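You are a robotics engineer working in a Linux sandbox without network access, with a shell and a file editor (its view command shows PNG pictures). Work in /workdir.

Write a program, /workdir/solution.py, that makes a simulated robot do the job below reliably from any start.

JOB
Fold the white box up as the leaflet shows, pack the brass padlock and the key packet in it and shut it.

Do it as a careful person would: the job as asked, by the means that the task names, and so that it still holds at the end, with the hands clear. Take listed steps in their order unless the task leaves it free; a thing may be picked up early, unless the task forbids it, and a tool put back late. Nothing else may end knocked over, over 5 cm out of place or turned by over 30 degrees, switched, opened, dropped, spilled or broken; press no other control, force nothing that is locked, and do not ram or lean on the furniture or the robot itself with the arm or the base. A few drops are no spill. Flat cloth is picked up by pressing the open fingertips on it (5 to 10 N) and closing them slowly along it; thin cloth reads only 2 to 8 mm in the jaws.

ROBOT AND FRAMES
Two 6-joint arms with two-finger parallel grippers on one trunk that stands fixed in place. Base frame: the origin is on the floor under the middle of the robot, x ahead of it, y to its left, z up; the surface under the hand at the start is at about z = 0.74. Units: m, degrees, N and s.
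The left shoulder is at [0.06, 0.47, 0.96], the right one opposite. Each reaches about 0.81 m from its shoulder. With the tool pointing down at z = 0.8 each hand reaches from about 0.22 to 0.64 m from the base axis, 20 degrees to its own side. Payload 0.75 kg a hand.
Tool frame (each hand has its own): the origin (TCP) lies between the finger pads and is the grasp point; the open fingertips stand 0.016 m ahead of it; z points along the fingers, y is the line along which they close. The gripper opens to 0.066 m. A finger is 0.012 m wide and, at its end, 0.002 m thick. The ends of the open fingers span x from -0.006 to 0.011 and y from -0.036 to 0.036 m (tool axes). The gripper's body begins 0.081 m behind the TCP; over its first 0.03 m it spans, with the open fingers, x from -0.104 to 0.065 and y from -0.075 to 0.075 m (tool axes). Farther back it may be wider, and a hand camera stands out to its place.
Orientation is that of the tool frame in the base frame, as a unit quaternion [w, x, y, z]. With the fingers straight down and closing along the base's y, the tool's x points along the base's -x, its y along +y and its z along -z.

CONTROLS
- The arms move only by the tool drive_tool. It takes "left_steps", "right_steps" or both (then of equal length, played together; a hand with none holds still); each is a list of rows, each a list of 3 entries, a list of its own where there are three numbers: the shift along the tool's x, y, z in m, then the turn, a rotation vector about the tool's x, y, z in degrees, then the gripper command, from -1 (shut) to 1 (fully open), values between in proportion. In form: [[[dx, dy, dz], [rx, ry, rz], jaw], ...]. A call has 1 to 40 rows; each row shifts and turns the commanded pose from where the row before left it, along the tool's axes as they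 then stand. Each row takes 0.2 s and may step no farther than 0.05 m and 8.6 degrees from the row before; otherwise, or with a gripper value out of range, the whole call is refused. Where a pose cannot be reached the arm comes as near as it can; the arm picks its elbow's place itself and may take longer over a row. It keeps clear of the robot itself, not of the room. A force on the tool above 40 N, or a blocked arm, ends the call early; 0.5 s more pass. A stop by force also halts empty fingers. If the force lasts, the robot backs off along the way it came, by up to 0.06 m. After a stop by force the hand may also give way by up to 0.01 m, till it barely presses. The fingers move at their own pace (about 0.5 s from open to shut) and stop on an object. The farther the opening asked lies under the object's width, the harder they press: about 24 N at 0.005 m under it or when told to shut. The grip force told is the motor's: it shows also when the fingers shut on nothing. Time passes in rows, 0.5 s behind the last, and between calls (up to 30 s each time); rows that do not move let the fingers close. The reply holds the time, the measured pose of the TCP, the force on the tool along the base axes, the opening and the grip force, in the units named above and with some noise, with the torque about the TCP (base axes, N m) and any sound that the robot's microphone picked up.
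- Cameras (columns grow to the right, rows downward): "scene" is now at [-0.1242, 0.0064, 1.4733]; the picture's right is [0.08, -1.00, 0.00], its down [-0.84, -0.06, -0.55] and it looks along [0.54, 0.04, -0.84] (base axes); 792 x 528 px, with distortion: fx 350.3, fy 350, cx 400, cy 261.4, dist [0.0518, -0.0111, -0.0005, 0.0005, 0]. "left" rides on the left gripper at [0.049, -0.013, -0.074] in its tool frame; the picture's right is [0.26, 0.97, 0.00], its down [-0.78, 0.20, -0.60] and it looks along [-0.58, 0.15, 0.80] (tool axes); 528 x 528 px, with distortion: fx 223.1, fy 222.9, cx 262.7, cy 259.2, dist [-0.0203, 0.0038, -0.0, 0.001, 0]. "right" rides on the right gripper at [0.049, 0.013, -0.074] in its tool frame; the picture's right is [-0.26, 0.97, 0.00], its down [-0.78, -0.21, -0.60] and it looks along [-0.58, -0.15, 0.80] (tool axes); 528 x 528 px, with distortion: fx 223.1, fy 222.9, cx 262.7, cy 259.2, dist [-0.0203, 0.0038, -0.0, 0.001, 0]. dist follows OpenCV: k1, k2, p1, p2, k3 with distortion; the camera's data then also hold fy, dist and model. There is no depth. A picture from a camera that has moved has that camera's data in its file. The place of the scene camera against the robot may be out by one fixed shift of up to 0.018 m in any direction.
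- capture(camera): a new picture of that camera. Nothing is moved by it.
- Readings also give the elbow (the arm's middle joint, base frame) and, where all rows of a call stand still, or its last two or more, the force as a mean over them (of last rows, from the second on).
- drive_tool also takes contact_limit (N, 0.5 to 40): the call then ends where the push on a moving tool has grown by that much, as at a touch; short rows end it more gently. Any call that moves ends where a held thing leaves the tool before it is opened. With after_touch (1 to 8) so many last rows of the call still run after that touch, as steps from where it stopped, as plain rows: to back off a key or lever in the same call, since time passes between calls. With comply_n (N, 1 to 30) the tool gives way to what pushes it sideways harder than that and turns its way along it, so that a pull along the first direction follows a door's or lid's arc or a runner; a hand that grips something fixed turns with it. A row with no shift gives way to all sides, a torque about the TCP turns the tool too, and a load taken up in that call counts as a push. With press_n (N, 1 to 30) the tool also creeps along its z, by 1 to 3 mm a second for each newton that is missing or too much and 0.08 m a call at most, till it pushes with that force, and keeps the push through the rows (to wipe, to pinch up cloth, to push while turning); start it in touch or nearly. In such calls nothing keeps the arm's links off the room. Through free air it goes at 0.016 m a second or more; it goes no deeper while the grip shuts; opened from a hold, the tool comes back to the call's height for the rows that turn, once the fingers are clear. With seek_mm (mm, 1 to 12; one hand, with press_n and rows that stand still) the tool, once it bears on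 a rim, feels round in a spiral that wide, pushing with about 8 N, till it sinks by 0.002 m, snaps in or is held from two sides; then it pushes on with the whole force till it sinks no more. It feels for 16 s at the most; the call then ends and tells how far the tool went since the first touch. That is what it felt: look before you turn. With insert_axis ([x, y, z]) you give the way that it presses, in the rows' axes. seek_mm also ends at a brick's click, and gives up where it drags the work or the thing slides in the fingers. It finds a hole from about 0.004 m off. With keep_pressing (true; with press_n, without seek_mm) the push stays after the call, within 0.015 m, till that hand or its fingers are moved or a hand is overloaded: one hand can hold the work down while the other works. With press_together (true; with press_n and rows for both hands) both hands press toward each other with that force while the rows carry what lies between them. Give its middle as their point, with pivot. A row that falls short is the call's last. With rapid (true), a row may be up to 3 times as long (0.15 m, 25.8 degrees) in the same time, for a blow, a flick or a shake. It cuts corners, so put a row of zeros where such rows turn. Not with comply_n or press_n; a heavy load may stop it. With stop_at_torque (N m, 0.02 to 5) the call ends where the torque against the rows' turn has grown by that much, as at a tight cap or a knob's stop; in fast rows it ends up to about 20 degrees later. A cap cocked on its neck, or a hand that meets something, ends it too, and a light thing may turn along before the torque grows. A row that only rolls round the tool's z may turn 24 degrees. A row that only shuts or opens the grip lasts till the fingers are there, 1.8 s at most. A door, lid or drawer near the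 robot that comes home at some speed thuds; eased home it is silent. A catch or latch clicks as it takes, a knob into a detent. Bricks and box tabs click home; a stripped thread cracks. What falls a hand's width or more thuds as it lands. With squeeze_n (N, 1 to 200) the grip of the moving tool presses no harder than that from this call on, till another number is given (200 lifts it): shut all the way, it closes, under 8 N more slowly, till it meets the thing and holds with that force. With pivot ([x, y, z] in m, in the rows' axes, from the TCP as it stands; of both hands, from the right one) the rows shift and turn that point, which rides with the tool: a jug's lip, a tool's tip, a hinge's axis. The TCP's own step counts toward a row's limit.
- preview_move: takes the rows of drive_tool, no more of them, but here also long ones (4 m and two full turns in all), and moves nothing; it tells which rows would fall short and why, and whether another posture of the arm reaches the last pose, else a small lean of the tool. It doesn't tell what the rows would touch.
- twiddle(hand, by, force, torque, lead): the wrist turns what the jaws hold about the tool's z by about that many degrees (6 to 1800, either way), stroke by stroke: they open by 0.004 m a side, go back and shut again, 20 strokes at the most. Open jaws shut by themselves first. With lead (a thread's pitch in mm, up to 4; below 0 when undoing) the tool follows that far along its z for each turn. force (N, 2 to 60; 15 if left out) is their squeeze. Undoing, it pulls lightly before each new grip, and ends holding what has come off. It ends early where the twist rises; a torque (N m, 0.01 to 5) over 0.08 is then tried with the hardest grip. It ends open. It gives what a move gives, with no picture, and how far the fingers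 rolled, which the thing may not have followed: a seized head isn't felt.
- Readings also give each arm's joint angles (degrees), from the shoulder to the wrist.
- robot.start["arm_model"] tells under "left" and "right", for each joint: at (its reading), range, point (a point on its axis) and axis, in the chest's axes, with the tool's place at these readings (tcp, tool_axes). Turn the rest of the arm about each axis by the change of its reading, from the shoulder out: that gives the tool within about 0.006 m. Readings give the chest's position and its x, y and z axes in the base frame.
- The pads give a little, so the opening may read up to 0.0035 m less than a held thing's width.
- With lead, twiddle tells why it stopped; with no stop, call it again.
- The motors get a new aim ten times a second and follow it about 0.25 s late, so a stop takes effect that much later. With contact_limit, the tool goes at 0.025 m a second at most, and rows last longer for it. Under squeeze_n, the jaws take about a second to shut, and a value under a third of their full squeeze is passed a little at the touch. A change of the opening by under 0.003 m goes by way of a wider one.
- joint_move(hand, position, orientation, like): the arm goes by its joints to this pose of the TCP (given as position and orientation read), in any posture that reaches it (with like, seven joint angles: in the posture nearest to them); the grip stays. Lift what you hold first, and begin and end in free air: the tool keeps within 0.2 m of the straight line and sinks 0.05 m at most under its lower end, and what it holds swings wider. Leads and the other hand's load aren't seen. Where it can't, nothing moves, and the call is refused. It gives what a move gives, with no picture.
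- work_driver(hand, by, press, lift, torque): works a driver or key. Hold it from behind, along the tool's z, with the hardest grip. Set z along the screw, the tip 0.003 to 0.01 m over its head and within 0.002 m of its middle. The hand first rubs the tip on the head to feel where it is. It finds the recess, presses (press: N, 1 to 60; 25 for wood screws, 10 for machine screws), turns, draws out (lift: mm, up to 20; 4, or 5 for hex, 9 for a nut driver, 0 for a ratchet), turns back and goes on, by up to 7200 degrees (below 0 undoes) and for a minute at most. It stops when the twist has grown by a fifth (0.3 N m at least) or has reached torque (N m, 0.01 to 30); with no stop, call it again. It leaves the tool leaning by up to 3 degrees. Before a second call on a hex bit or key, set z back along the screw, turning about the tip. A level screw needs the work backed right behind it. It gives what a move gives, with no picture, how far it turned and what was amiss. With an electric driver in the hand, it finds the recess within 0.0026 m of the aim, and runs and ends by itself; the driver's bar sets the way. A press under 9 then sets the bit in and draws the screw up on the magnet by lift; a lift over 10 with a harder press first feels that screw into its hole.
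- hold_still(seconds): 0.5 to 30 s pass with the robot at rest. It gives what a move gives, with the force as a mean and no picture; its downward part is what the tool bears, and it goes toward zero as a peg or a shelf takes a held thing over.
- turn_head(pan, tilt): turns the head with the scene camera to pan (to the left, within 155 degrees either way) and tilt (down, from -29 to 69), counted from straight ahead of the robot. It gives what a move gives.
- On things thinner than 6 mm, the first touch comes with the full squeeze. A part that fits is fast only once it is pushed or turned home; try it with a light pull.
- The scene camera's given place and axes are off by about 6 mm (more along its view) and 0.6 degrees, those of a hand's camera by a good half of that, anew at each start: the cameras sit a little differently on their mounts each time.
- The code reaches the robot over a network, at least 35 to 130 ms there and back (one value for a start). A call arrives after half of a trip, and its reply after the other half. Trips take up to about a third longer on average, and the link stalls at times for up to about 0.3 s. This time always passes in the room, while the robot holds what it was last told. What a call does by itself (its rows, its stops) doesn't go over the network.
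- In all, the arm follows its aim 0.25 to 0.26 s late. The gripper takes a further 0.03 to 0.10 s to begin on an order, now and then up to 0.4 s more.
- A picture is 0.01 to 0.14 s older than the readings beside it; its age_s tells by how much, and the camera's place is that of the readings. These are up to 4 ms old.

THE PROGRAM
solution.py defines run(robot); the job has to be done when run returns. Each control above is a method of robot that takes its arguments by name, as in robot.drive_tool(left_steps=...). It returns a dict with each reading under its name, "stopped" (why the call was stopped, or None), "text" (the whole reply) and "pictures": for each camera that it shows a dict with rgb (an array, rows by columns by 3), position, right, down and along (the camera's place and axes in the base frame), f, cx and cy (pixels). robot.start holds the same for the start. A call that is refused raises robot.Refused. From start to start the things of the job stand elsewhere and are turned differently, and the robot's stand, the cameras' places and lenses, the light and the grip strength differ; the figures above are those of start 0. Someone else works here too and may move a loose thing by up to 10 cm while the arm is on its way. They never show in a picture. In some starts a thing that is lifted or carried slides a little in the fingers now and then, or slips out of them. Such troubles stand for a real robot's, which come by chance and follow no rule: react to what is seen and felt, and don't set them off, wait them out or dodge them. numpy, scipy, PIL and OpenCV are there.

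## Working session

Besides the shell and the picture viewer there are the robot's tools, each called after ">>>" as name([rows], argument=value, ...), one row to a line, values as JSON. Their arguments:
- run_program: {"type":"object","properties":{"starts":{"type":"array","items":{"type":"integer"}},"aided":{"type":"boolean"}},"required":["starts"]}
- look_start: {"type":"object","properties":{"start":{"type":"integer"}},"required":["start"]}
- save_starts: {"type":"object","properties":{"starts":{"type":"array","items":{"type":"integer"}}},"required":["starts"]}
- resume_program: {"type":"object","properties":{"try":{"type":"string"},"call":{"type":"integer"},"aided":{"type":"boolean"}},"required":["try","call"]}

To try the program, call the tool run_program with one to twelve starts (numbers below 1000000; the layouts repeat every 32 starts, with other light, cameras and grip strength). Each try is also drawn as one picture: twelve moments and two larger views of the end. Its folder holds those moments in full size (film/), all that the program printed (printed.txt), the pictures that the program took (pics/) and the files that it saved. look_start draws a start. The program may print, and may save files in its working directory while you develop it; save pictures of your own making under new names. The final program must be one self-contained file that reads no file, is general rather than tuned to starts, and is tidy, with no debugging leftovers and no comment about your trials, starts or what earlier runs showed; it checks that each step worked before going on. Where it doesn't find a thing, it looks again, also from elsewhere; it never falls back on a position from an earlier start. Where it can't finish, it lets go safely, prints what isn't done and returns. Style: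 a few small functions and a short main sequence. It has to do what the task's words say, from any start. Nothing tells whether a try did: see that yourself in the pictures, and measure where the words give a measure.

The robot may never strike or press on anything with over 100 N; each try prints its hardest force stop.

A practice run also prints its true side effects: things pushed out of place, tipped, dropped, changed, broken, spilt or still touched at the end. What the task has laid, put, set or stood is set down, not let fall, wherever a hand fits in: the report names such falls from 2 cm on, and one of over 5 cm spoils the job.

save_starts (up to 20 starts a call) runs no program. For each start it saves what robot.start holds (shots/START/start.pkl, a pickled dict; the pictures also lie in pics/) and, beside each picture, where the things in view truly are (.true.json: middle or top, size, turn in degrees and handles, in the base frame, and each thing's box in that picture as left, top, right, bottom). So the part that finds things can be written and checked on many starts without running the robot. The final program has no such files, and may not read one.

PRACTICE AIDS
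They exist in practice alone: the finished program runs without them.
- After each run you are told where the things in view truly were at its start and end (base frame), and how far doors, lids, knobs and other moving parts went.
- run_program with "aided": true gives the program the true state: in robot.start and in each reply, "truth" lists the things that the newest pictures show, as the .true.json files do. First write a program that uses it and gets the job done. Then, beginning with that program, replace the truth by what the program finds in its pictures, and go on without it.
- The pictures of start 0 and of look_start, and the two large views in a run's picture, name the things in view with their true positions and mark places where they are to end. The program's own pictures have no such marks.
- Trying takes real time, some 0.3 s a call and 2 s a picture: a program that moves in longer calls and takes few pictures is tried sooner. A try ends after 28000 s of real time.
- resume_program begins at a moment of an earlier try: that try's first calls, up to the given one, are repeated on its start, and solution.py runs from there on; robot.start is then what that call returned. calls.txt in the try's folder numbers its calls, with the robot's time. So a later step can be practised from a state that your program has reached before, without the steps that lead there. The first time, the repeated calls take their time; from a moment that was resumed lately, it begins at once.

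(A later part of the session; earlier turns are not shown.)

```bash
cd /workdir && cat mk.sh && wc -l dev/*.py && cat dev/all.py && cat dev/job.py
```

```text
#!/bin/sh
cd /workdir; cat dev/core.py dev/box.py dev/eyes.py dev/ops.py dev/bench.py dev/job.py dev/calib.py dev/dbg.py "$@" > solution.py
     2 dev/all.py
   204 dev/bench.py
   117 dev/box.py
     1 dev/calib.py
     1 dev/calib_old.py
     8 dev/cam.py
   302 dev/core.py
   270 dev/core5.py
    79 dev/dbg.py
    59 dev/dbg5.py
    82 dev/dbg8.py
    24 dev/e1.py
    13 dev/e10.py
    29 dev/e11.py
    25 dev/e12.py
    30 dev/e13.py
    23 dev/e2.py
    25 dev/e3.py
    18 dev/e4.py
    23 dev/e5.py
    25 dev/e6.py
    28 dev/e7.py
    27 dev/e8.py
    33 dev/e9.py
   223 dev/eyes.py
    16 dev/f1.py
    24 dev/f2.py
    27 dev/f3.py
    25 dev/f4.py
    29 dev/f5.py
    27 dev/f6.py
    31 dev/f7.py
    33 dev/f8.py
    54 dev/f9.py
    20 dev/g1.py
    23 dev/h1.py
    36 dev/h2.py
     6 dev/h3.py
    15 dev/h4.py
    13 dev/h5.py
    14 dev/h6.py
    19 dev/i1.py
    15 dev/i2.py
   145 dev/job.py
    27 dev/kin.py
    51 dev/lib0.py
    53 dev/lib1.py
   107 dev/lib2.py
    96 dev/mock.py
    17 dev/mont.py
   434 dev/ops.py
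   363 dev/ops5.py
   224 dev/ops6.py
   327 dev/ops7.py
   328 dev/ops8.py
   100 dev/ops_old.py
     8 dev/state.py
     2 dev/sub.py
    12 dev/tips.py
    48 dev/vis0.py
     3 dev/x1.py
  4443 total
def main(robot):
    job(restore(robot) if robot.start['t'] > 1 else ready(robot))


# ---------------------------------------------------------------- the job

def fetch(bench, arm, thing, place, yaw, goal, goal_yaws, high):
    """Carry a thing to the goal, unless a last look from over it shows that it has gone."""
    rims = bench.box.rims()
    here, _ = plan_carry(arm, place, yaw, goal, goal_yaws, rims)
    if strain(arm, [here]) > 0.85 and np.linalg.norm((place - SHOULDER[arm.name])[:2]) > 0.58:
        return rake(arm, place)
    travel((arm, here.shifted(Z * 0.075)))
    score, place, yaw = bench.close_view(arm).search(thing, place, 0.025, yaw + np.r_[-15:16:3, 75:106:3])
    found(thing, score, place, yaw)  #dbg
    if score > 0.4:
        here, there = plan_carry(arm, place, yaw, goal, goal_yaws, rims)
        travel((arm, here.shifted(Z * 0.03)), clear=0.05)
        carry(arm, here, there, high)


def put_aside(bench, thing, other):
    """Lay a thing clear of the folding, beyond the box's front. Out of that hand's reach, the other hands it over on the blank."""
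    arm, across, first = bench.front_arm, bench.aside, max(0.29, bench.room.near + 0.05)
    for _ in range(6):
        bench.attempt(travel, *((each, parked(each)) for each in bench.arms))
        (place, yaw), taken = bench.find(thing), bench.find(other)[0]
        if abs(place @ arm.outward - across) < 0.02 and first - 0.02 < place[0] < first + 0.22:
            return
        bench.look_over()
        if place @ arm.outward > -0.06:
            spots = [x * X + across * arm.outward + TABLE * Z for x in first + np.arange(0, 0.21, 0.02)]
            goal = min(spots, key=lambda spot: abs(spot[0] - place[0]) + 9 * max(0, 0.11 - np.linalg.norm(spot - taken)) + 9 * max(0, 0.06 - abs(spot[0] - 0.39)))
            bench.attempt(fetch, bench, arm, thing, place, yaw, goal, (90, 270), 0.028)
        else:
            goal = min((bench.box(x, y, 3) for x in (-40, 0, 40) for y in (-140, 150, 180, 210)), key=lambda spot: np.linalg.norm(spot[:2] - (0.35, 0)))
            bench.attempt(fetch, bench, arm.other, thing, place, yaw, goal, (0, 180), 0.028)
    raise Trouble(f'the {thing.__name__} could not be laid aside')


def station(bench, edge=0):
    """From where to where ahead the box may stand for work on its near (-1) or far (1) edge, or on its ends."""
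    near, far = bench.room.near, bench.room.far
    if edge < 0:
        return max(0.395, near + 0.153) + np.array([0, 0.03])
    return min(max(0.395, near + (0.085 if edge else 0.11)), far - (0.18 if edge else 0.145)) - np.array([0.025, 0])


def fold(bench, hoped, least, where, move, arm, *args):
    """Work on the first of these panels until it is seen to stay bent. Each time round a little less will do."""
    name = next(iter(hoped))
    for tries in range(5):
        bench.bring(*where)
        log(move.__name__, name)  #dbg
        through = bench.attempt(move, arm, bench.box, *args)
        bench.look(bench.box.bent(hoped if through else {}), list(hoped))
        if bench.box.bends[name] >= least - 2 * tries:
            return
    raise Trouble(f'the panel {name} would not stay folded')


def edge_of(box, side):
    return np.sign(box.x[0] * side)


def fold_tray(bench):
    """The sides up, their ears in, and the front wall rolled over the ears."""
    box = bench.box
    across = -0.025 if bench.lid_arm.name == 'right' else min(0.025, bench.room.left - 0.31)
    for side in sorted((1, -1), key=lambda side: abs(station(bench, edge_of(box, side))[0] - box.centre[0])):
        if bench.box.bends['side', side] > 80: continue  #dbg
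        low, high = station(bench, edge_of(box, side))
        skew = bench.box.x[1] * side
        nearer = np.clip(1.5 * (high - 0.395) + 0.35 * skew, 0, 0.07) if edge_of(box, side) > 0 and skew < 0.25 else 0
        fold(bench, {('side', side): 90, ('ear', side, 1): -25, ('ear', side, -1): -25}, 86, (low, high, across - nearer), raise_side, bench.arms, side)
    for side, end in itertools.product((1, -1), repeat=2):
        if bench.box.bends['ear', side, end] > 80: continue  #dbg
        fold(bench, {('ear', side, end): 91}, 86, (*station(bench), across), fold_ear, bench.lid_arm if end > 0 else bench.front_arm, side, end)
    if bench.box.bends['front'] < 80:  #dbgif
        fold_front(bench, across)


def fold_front(bench, across):
    """The front wall is done when its tabs have been heard to click and it is seen to stay up."""
    for _ in range(6):
        if bench.box.bends['front'] <= 80:
            bench.front_arm.clicks = 0
        bench.bring(*station(bench), across)
        log('front')  #dbg
        bench.attempt(roll_front, bench.front_arm, bench.box)
        bench.look(bench.box.bent({'front': 90, 'top': 88, 'inner': 92}), ['front'])
        if bench.box.bends['front'] <= 80:
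            bench.look(bench.box.bent({'top': 50, 'inner': 40}), ['front', 'top', 'inner'])
        elif bench.front_arm.clicks:
            return
    raise Trouble('the front wall\'s tabs would not click home')


def fold_lid(bench):
    """The wings and the flap creased against the table, and the back wall raised with the lid."""
    across = min(0.12, bench.aside - 0.135) * bench.front_arm.outward[1]
    for side in sorted((1, -1), key=lambda side: -edge_of(bench.box, side)):
        if bench.box.bends['wing', side] > 80: continue  #dbg
        fold(bench, {('wing', side): 94}, 90, (*station(bench, edge_of(bench.box, side)), across), crease_wing, bench.lid_arm, side)
    if bench.box.bends['flap'] < 50:  #dbgif
        fold(bench, {'flap': 60}, 54, (*station(bench), across), crease_flap, bench.lid_arm)
    if bench.box.bends['back'] < 25:  #dbgif
        fold(bench, {'back': 37, 'lid': 3}, 28, (*station(bench), 0.03 * bench.front_arm.outward[1]), raise_lid, bench.lid_arm)


def pack(bench):
    """Lay in whichever thing is not yet seen in the box."""
    for _ in range(8):
        missing = [(thing, x) for thing, x in ((padlock, -32), (packet, 32)) if not bench.holds(thing)]
        if not missing:
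            return
        thing, x = missing[0]
        bench.attempt(fetch, bench, bench.front_arm, thing, *bench.find(thing), bench.box(x, 0, 3), bench.box.yaw + np.array([0, 180]), 0.072)
        bench.look()
    raise Trouble(f'the {thing.__name__} could not be packed')


def shut(bench):
    """Shut the lid, and see that it stays down when both hands have let go."""
    for tries in range(5):
        log('shut')  #dbg
        if bench.box.bends['back'] + bench.box.bends['lid'] > 160:
            bench.attempt(press_lid, bench.front_arm, bench.box, 3 * tries)
        else:
            bench.bring(*station(bench), 0.03 * bench.front_arm.outward[1])
            bench.attempt(shut_lid, bench.lid_arm, bench.box)
        bench.look(bench.box.bent({'back': 88, 'lid': 92, 'flap': 86}), ['back', 'lid'])
        if bench.box.bends['back'] > 82 and bench.box.bends['back'] + bench.box.bends['lid'] > 176:
            return
    raise Trouble('the lid would not stay shut')


def job(bench):
    if not bench.box.standing():  #dbgif
        put_aside(bench, padlock, packet)
        put_aside(bench, packet, padlock)
        bench.look()
    fold_tray(bench)
    fold_lid(bench)
    if bench.box.bends['lid'] < 30:  #dbgif
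        pack(bench)
    shut(bench)
```

```bash
cd /workdir && cat dev/core.py && cat dev/box.py
```

```text
import contextlib
import copy
import itertools

import cv2
import numpy as np
from scipy.ndimage import gaussian_filter, map_coordinates, maximum_filter1d
from scipy.optimize import least_squares
from scipy.spatial.distance import cdist
from scipy.spatial.transform import Rotation

X, Y, Z = np.eye(3)
MM = 0.001
TABLE = 0.74
OPEN = 0.066


class Trouble(Exception):
    pass


class Slipped(Trouble):
    """A move ended because the jaws lost what they had between them."""


# ---------------------------------------------------------------- geometry

def unit(v):
    return np.asarray(v, float) / np.linalg.norm(v)


def spin(vector):
    """Rotation matrix of a rotation vector in degrees."""
    return cv2.Rodrigues(np.radians(np.asarray(vector, float)))[0]


def rot(axis, degrees):
    return spin(np.asarray(axis, float) * degrees)


def turn_between(A, B):
    return Rotation.from_matrix(A.T @ B).as_rotvec(degrees=True)


def frame(z, y):
    """Tool axes with the fingers along z, closing along y."""
    z = unit(z)
    y = unit(y - z * np.dot(y, z))
    return np.column_stack([np.cross(y, z), y, z])


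def sind(a):
    return np.sin(np.radians(a))


def cosd(a):
    return np.cos(np.radians(a))


def heading(a):
    return np.array([cosd(a), sind(a)])


def atand(y, x):
    return np.degrees(np.arctan2(y, x))


# ---------------------------------------------------------------- the arms

SHOULDER = {'left': np.array([0.06, 0.47, 0.96]), 'right': np.array([0.06, -0.47, 0.96])}
JOINT_SIGN = {'left': np.array([-1, 1, 1, -1, 1, -1]), 'right': np.ones(6)}
UPPER, BEND, FORE, HAND = 0.3059, 11.15, 0.3, 0.2
LOWEST, HIGHEST = np.array([-170, -100, 5, -140, 12, -170]), np.array([170, 70, 170, 140, 124, 170])
GAIN = np.array([1.3, 5.2, 4.2, 1.0, 1.4, 0.6])     # N m per degree of lag
FLIP = np.array([[0., 0, 1], [0, 1, 0], [-1, 0, 0]])


def links(name, q):
    """Joint axes, a point on each, and the tool's pose."""
    A = rot(Z, q[0])
    elbow = SHOULDER[name] + A @ rot(Y, q[1] + BEND) @ Z * UPPER
    F = A @ rot(Y, q[1] + q[2] - 90)
    G = F @ rot(X, q[3])
    R = G @ rot(Y, q[4]) @ rot(X, q[5]) @ FLIP
    wrist = elbow + F[:, 0] * FORE
    axes = np.array([Z, A[:, 1], A[:, 1], F[:, 0], G[:, 1], R[:, 2]])
    return axes, np.array([SHOULDER[name], SHOULDER[name], elbow, wrist, wrist, wrist]), wrist + R[:, 2] * HAND, R


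def fk(name, q):
    return links(name, q)[2:]


def ik(name, p, R):
    w = p - R[:, 2] * HAND - SHOULDER[name]
    d = np.linalg.norm(w)
    if not 0.1 < d < UPPER + FORE - 0.001:
        return None
    azimuth, rise = atand(w[1], w[0]), atand(w[2], np.hypot(w[0], w[1]))
    a = np.degrees(np.arccos((UPPER ** 2 + d * d - FORE ** 2) / (2 * UPPER * d)))
    b = np.degrees(np.arccos((FORE ** 2 + d * d - UPPER ** 2) / (2 * FORE * d)))
    M = (rot(Z, azimuth) @ rot(Y, b - rise)).T @ R @ FLIP.T
    return np.array([azimuth, 90 - rise - a - BEND, a + b + BEND, atand(M[1, 0], -M[2, 0]),
                     np.degrees(np.arccos(np.clip(M[0, 0], -1, 1))), atand(M[0, 1], M[0, 2])])


def fingertip(R, gap, finger):
    """The lowest corner of a fingertip (finger -1 or 1; 0 is midway), in tool axes."""
    return np.array([3.85 * MM - 5 * MM * np.clip(R[2, 0] / 0.08, -1, 1), finger * gap / 2, 16.3 * MM])


class Pose:
    """Where a fingertip is, how the tool stands, the jaw's gap, how much farther it is told to shut, and the push."""

    def __init__(self, tip, R, gap=0.0, finger=0, bite=0.0, push=(0, 0, 0)):
        self.tip, self.R, self.gap, self.finger = np.array(tip, float), R, gap, finger
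        self.bite, self.push = bite, np.array(push, float)

    def but(self, **changes):
        return Pose(**{**vars(self), **changes})

    def shifted(self, by, **changes):
        return self.but(tip=self.tip + by, **changes)

    def tcp(self):
        return self.tip - self.R @ fingertip(self.R, self.gap, self.finger)

    def about(self, finger):
        """The same pose, told by another finger."""
        return self.but(tip=self.tcp() + self.R @ fingertip(self.R, self.gap, finger), finger=finger)

    def toward(self, other, t):
        mix = {k: getattr(self, k) * (1 - t) + getattr(other, k) * t for k in ('tip', 'gap', 'bite', 'push')}
        return self.but(R=self.R @ spin(turn_between(self.R, other.R) * t), **mix)


# Balls (x, y, z, radius in tool axes) that cover the hand behind its fingers.
BALLS = np.array([[0, 55, -98, 22], [0, -55, -98, 22], [0, 0, -105, 36], [-78, 0, -98, 28], [44, 0, -88, 25],
                  [0, 0, -150, 40], [0, 0, -200, 40], [0, 0, -45, 26]]) * MM


def balls(*poses):
    return np.vstack([np.c_[pose.tcp() + BALLS[:, :3] @ pose.R.T, BALLS[:, 3]] for pose in poses])


def strain(arm, poses, rims=None, others=None):
    """How near these poses come to the arm's limits, the table, the robot's plate, given points and the other hand's poses.

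    Under 1 is within bounds."""
    joints = [ik(arm.name, pose.tcp(), pose.R) for pose in poses]
    if any(q is None for q in joints):
        return 9
    q, hand = np.array(joints), balls(*poses)
    centres, radii = hand[:, :3], hand[:, 3]
    reach = max(np.linalg.norm(pose.tcp() - pose.R[:, 2] * HAND - SHOULDER[arm.name]) for pose in poses)
    parts = [(reach - 0.47) / 0.11, 1 - np.minimum(q - LOWEST, HIGHEST - q).min() / 25, np.ptp(q, axis=0).max() / 200,
             1 - ((centres[:, 2] - radii).min() - TABLE - 0.005) / 0.03,
             1 - (np.maximum(centres[:, 0] - 0.175, centres[:, 2] - 0.845) - radii).min() / 0.04]
    body = hand[np.arange(len(hand)) % len(BALLS) < len(BALLS) - 1]
    for points in (arm.leaflet, rims):
        if points is not None:
            parts.append(1 - (cdist(body[:, :3], points) - body[:, 3:]).min() / 0.04)
    if others:
        other = balls(*others)
        parts.append(1 - ((cdist(centres, other[:, :3]) - radii[:, None] - other[:, 3]).min() - 0.01) / 0.05)
    strain.parts = np.round(parts, 2)  #dbg
    return max(parts)


class Arm:
    def __init__(self, robot, name):
        self.robot, self.name, self.outward = robot, name, Y * np.sign(SHOULDER[name][1])
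        self.errors = np.zeros(15)      # joint offsets, tool turn, tool shift and base shift that the readings lack
        self.clicks, self.leaflet = 0, None
        self.read(robot.start)
        (p, R), picture = self.read_pose, robot.start['pictures'][name]
        self.mount = R.T @ (picture['position'] - p), R.T @ np.column_stack([picture[k] for k in ('right', 'down', 'along')])
        self.pose = Pose(Z, np.eye(3), min(self.opening, OPEN))
        self.take_measured()

    def true(self, q, errors=None):
        e = self.errors if errors is None else errors
        p, R = fk(self.name, q + e[:6])
        R = R @ spin(e[6:9])
        return p + (R @ e[9:12] + e[12:]) * MM, R

    def camera(self, q, errors=None):
        p, R = self.true(q, errors)
        return p + R @ self.mount[0], R @ self.mount[1]

    def joints(self, pose):
        e = self.errors
        q = ik(self.name, pose.tcp() - (pose.R @ e[9:12] + e[12:]) * MM, pose.R @ spin(e[6:9]).T)
        if q is None:
            raise Trouble(f'a pose is out of the {self.name} arm\'s reach')
        return q - e[:6]

    def read(self, reply):
        name = self.name
        self.read_pose = np.array(reply[name + '_position']), Rotation.from_quat(np.roll(reply[name + '_orientation'], -1)).as_matrix()
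        q = np.delete(reply[name + '_joint angles'], 2) * JOINT_SIGN[name]
        finer = ik(name, *self.read_pose)
        self.read_q = finer if finer is not None and np.abs(finer - q).max() < 1 else q
        self.opening, self.grip = reply[name + '_opening'], reply[name + '_finger_force']
        self.force = np.array(reply[name + '_contact_force'])
        self.clicks += reply.get('text', '').count('click')

    def measured(self):
        p, R = self.true(self.read_q)
        return self.pose.but(tip=p + R @ fingertip(R, self.opening, self.pose.finger), R=R, gap=self.opening)

    def take_measured(self):
        """Go on from where the arm has stopped."""
        self.aim, self.q, self.sense, self.load, self.adrift = self.read_pose, self.read_q, np.zeros(6), np.zeros(3), True
        self.pose = self.measured().but(push=(0, 0, 0), gap=self.pose.gap)

    def row(self, q, pose):
        """A row that brings the joints to q, allowing for their sag, their friction and the push."""
        self.sense = np.clip(self.sense + 8 * (q - self.q), -1, 1)
        axes, points, p, R = links(self.name, q)
        tip = p + R @ fingertip(R, pose.gap, pose.finger)
        lever = np.linalg.norm(((points[3] + tip) / 2 - points[0])[:2]) - 0.345
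        sag = np.array([0, -0.87 - 2.9 * lever, -0.3, 0, 0, 0])
        play = np.array([0.1, 0.67 + lever, 0.35, 0.2, 0.35, 0.3])
        aim = fk(self.name, q + sag + play * self.sense + np.cross(axes, tip - points) @ (pose.push + self.load) / GAIN)
        row = [(self.aim[1].T @ (aim[0] - self.aim[0])).tolist(), turn_between(self.aim[1], aim[1]).tolist(),
               float(np.clip((pose.gap - pose.bite) / (OPEN / 2) - 1, -1, 1))]
        self.aim, self.q, self.pose = aim, q, pose
        return row

    def line(self, poses, step=0.02, turn=5):
        """Rows that take the fingertip straight from pose to pose."""
        rows = []
        for goal in poses:
            start = self.pose.about(goal.finger)
            n = max(np.linalg.norm(goal.tip - start.tip) / step, np.linalg.norm(turn_between(start.R, goal.R)) / turn,
                    np.linalg.norm(goal.push - start.push) / 6, abs(goal.gap - start.gap) * abs(goal.finger) / 0.012, 1)
            n = int(np.ceil(n - 0.01))
            for pose in (start.toward(goal, (i + 1) / n) for i in range(n)):
                rows.append(self.row(self.joints(pose), pose))
        return rows

    def swing(self, goal):
        """Rows that go by the joints, through free air."""
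        q0, q1 = self.q, self.joints(goal)
        for n in itertools.count(1):
            way = [q0 + (q1 - q0) * i / n for i in range(n + 1)]
            tools = [fk(self.name, q) for q in way]
            if all(np.linalg.norm(a[0] - b[0]) < 0.09 and np.linalg.norm(turn_between(a[1], b[1])) < 16
                   for a, b in zip(tools, tools[1:])):
                return [self.row(q, goal) for q in way[1:]]

    def home(self, goal):
        """A joint move, which also fixes where the commanded pose is."""
        q = self.joints(goal)
        p, R = fk(self.name, q)
        try:
            self.read(self.robot.joint_move(hand=self.name, position=p.tolist(), orientation=np.roll(Rotation.from_matrix(R).as_quat(), 1).tolist(),
                                            like=np.insert(q * JOINT_SIGN[self.name], 2, 0).tolist()))
        except self.robot.Refused as why:
            raise Trouble(f'a joint move was refused: {why}')
        self.take_measured()
        self.aim, self.adrift = (p, R), False

    def stiffen(self, share=0.7, most=14):
        """Push harder by a share of the force that keeps the fingertip from its place."""
        axes, points, p, R = links(self.name, self.q)
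        levers = np.cross(axes, self.pose.tip - points)
        self.load = self.load + share * np.linalg.solve(levers.T @ (levers / np.degrees(GAIN)[:, None]), self.pose.tip - self.measured().tip)
        self.load *= most / max(most, np.linalg.norm(self.load))

    def back_off(self):
        """Rows that take the hand up and away by eye, from wherever it has stopped."""
        p, R = self.aim
        steps = [Z * 0.02] * int(np.clip((TABLE + 0.17 - p[2]) / 0.02, 0, 8)) + [self.outward * 0.025] * (3 if p @ self.outward < 0.15 else 0)
        return [[(R.T @ step).tolist(), [0, 0, 0], self.opening_command()] for step in [Z * 0, Z * 0] + steps]

    def opening_command(self):
        return float(np.clip(max(self.pose.gap, self.opening + 0.02 * (self.grip > 2)) / (OPEN / 2) - 1, -1, 1))

    def go(self, *poses, step=0.02, turn=5, **options):
        return drive({self: self.line(poses, step, turn)}, **options)


def drive(plans, **options):
    """Play the rows of one or both arms."""
    n = max(map(len, plans.values()))
    plans = {arm: rows + [[[0, 0, 0], [0, 0, 0], rows[-1][2]]] * (n - len(rows)) for arm, rows in plans.items()}
    robot = next(iter(plans)).robot
    for i in range(0, n, 40):
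        steps = {arm.name + '_steps': rows[i:i + 40] for arm, rows in plans.items()}
        rapid = any(np.linalg.norm(r[0]) > 0.049 or np.linalg.norm(r[1]) > 8.5 for rows in steps.values() for r in rows)
        reply = robot.drive_tool(**steps, **options, **({'rapid': True} if rapid else {}))
        for arm in plans:
            arm.read(reply)
        if reply['stopped'] or 'out of reach' in reply['text']:
            first = next(iter(plans))
            for arm in (first, first.other):
                arm.read(reply)
                arm.take_measured()
            why = str(reply['stopped'] or 'out of reach')
            raise (Slipped if 'left the tool' in why else Trouble)('the arms were stopped: ' + why)


# ---------------------------------------------------------------- the box

CARD = 3 * MM


def mirrored(half):
    return half + [(-x, y) for x, y in reversed(half)]


# Each panel of the flat blank, in mm: the panel it hangs on, the way out across its crease, how far out that is, and its outline.
PANELS = {
    'floor': (None, (0, 0), 0, mirrored([(86.5, -71.6), (86.5, 71.6)])),
    'front': ('floor', (0, -1), 71.6, mirrored([(87, -124.7), (87, -71.6)])),
    'top': ('front', (0, -1), 124.7, mirrored([(85, -131.5), (85, -124.7)])),
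    'inner': ('top', (0, -1), 131.5, mirrored([(30, -182.6), (31, -185.7), (64, -185.7), (65, -182.6), (82.5, -182.6), (84.6, -131.5)])),
    'back': ('floor', (0, 1), 71.6, mirrored([(86.5, 71.6), (86.5, 124.4)])),
    'lid': ('back', (0, 1), 124.4, mirrored([(82, 124.4), (82, 257.5)])),
    'flap': ('lid', (0, 1), 257.5, mirrored([(77.5, 257.5), (65.5, 301.6)])),
}
for s in (1, -1):
    PANELS['side', s] = 'floor', (s, 0), 86.5, [(86.5 * s, -68.3), (139.5 * s, -68.3), (139.5 * s, 68.3), (86.5 * s, 68.3)]
    PANELS['wing', s] = 'lid', (s, 0), 82, [(x * s, y) for x, y in (
        (82, 131), (90, 132.5), (99, 138), (108, 148), (117, 161.5), (126.6, 180), (126.6, 232.7), (82, 250.4))]
    for e in (1, -1):
        PANELS['ear', s, e] = ('side', s), (0, e), 68.3, [(x * s, y * e) for x, y in (
            (89.5, 68.3), (137.6, 68.3), (137.6, 107.5), (128, 127.8), (89.5, 127.8))]


def draw_blank():
    """A map of the flat blank that tells the panel at each mm, and points along the panels' edges."""
    flat, rows = np.full((640, 640), 255, np.uint8), []
    for i, (*_, outline) in enumerate(PANELS.values()):
        corners = np.array(outline)
        cv2.fillPoly(flat, [np.int32((corners + 320) * 16)], i, shift=4)
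        for a, b in zip(corners, np.roll(corners, -1, 0)):
            length = np.linalg.norm(b - a)
            out = (b - a)[::-1] * (1, -1) / length * np.sign(cv2.contourArea(np.float32(corners), True))
            rows += [(i, *(a + (b - a) * (k + 0.5) / (length // 5)), 0, *out, 0) for k in range(int(length // 5))]
    rows = np.array(rows)
    beside = np.int32(rows[:, 1:3] + 1.6 * rows[:, 4:6] + 320.5)
    return flat, np.int32(rows[:, 0]), rows[:, 1:4] * MM, rows[:, 4:], flat[beside[:, 1], beside[:, 0]] < 255


FLAT, EDGE_PANEL, EDGE_POINT, EDGE_OUT, EDGE_CREASE = draw_blank()


class Box:
    """Where the blank lies and how far each crease is bent. Its x runs across it and its y toward the lid."""

    def __init__(self, centre, yaw, bends=None):
        self.centre, self.yaw, self.bends = np.array([centre[0], centre[1], TABLE]), yaw, {**dict.fromkeys(PANELS, 0), **(bends or {})}
        self.R = rot(Z, yaw)
        self.x, self.y = self.R[:, 0], self.R[:, 1]

    def __call__(self, x, y, z=0):
        """The place so many mm from the middle of the floor's underside."""
        return self.centre + self.R @ [x, y, z] * MM

    def moved(self, by):
        """The box shifted by mm along the base's x and y, and turned by degrees."""
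        return Box(self.centre[:2] + np.array(by[:2]) * MM, self.yaw + by[2], self.bends)

    def bent(self, bends):
        return Box(self.centre, self.yaw, {**self.bends, **bends})

    def distance(self, other):
        """How far the corners of the two floors lie apart, at the most."""
        return max(np.linalg.norm(self(*corner) - other(*corner)) for corner in PANELS['floor'][3])

    def standing(self):
        return [side for side in (1, -1) if self.bends['side', side] > 72]

    def lid_slope(self):
        """How high the lid's end stands, seen from the back wall's foot."""
        return self.bends['back'] + 0.7 * self.bends['lid']

    def placed(self):
        """For each panel, the turn and shift that take the middle of its card from the flat blank to the base frame."""
        frames = {None: (self.R, self(0, 0, 1.5))}
        for name, (parent, out, far, _) in PANELS.items():
            R, t = frames[parent]
            bend, crease = rot((out[1], -out[0], 0), self.bends[name]), np.array([*out, 0]) * far * MM
            frames[name] = R @ bend, t + R @ (crease - bend @ crease)
        return [frames[name] for name in PANELS]

    def panels(self):
        return [np.c_[outline, np.zeros(len(outline))] * MM @ R.T + t for (R, t), (*_, outline) in zip(self.placed(), PANELS.values())]

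    def outlines(self, faces=0):
        """Points along the panels' edges, on their inner (1) or outer (-1) faces, and the ways out of and along the edges."""
        R, t = (np.array(part)[EDGE_PANEL] for part in zip(*self.placed()))
        points, outs, alongs = (np.einsum('nij,nj->ni', R, flat) for flat in (EDGE_POINT + np.outer(faces, Z) * CARD / 2, EDGE_OUT, np.cross(Z, EDGE_OUT)))
        return points + t, outs, alongs

    def rims(self):
        return self.outlines()[0][::3]

    def edges(self, eye):
        """Which face of each edge point an eye sees, and whether the point shows there against the table or as a cut edge."""
        R, t = (np.array(part) for part in zip(*self.placed()))
        eyes = np.einsum('pi,pij->pj', eye - t, R)
        faces = np.sign(eyes[EDGE_PANEL, 2])
        points, outs, _ = self.outlines(faces)

        def met(points):
            """For each panel and point, how far along the line of sight the panel lies, as a share of the way to the point."""
            rays = (points - eye) @ R
            share = -eyes[:, 2:] / (rays[..., 2] + 1e-12)
            cells = np.int32(np.clip((eyes[:, None, :2] + share[..., None] * rays[..., :2]) / MM + 320.5, 0, 639))
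            return np.where((FLAT[cells[..., 1], cells[..., 0]] == np.arange(len(R))[:, None]) & (share > 0), share, np.inf).min(0)
        sight = (eye - points) / np.linalg.norm(eye - points, axis=1)[:, None]
        facing, broad = (outs * sight).sum(1), np.abs((R[EDGE_PANEL, :, 2] * sight).sum(1))
        beyond = met(points + outs * 3 * MM / np.maximum(broad, 0.3)[:, None])
        fluted = (np.abs(EDGE_OUT[:, 0]) > 0.6) & ~EDGE_CREASE & (facing > 0.3) & (beyond > 1.01)
        return faces, (met(points) > 0.995) & (broad > 0.08) & (np.isinf(beyond) | fluted)
```

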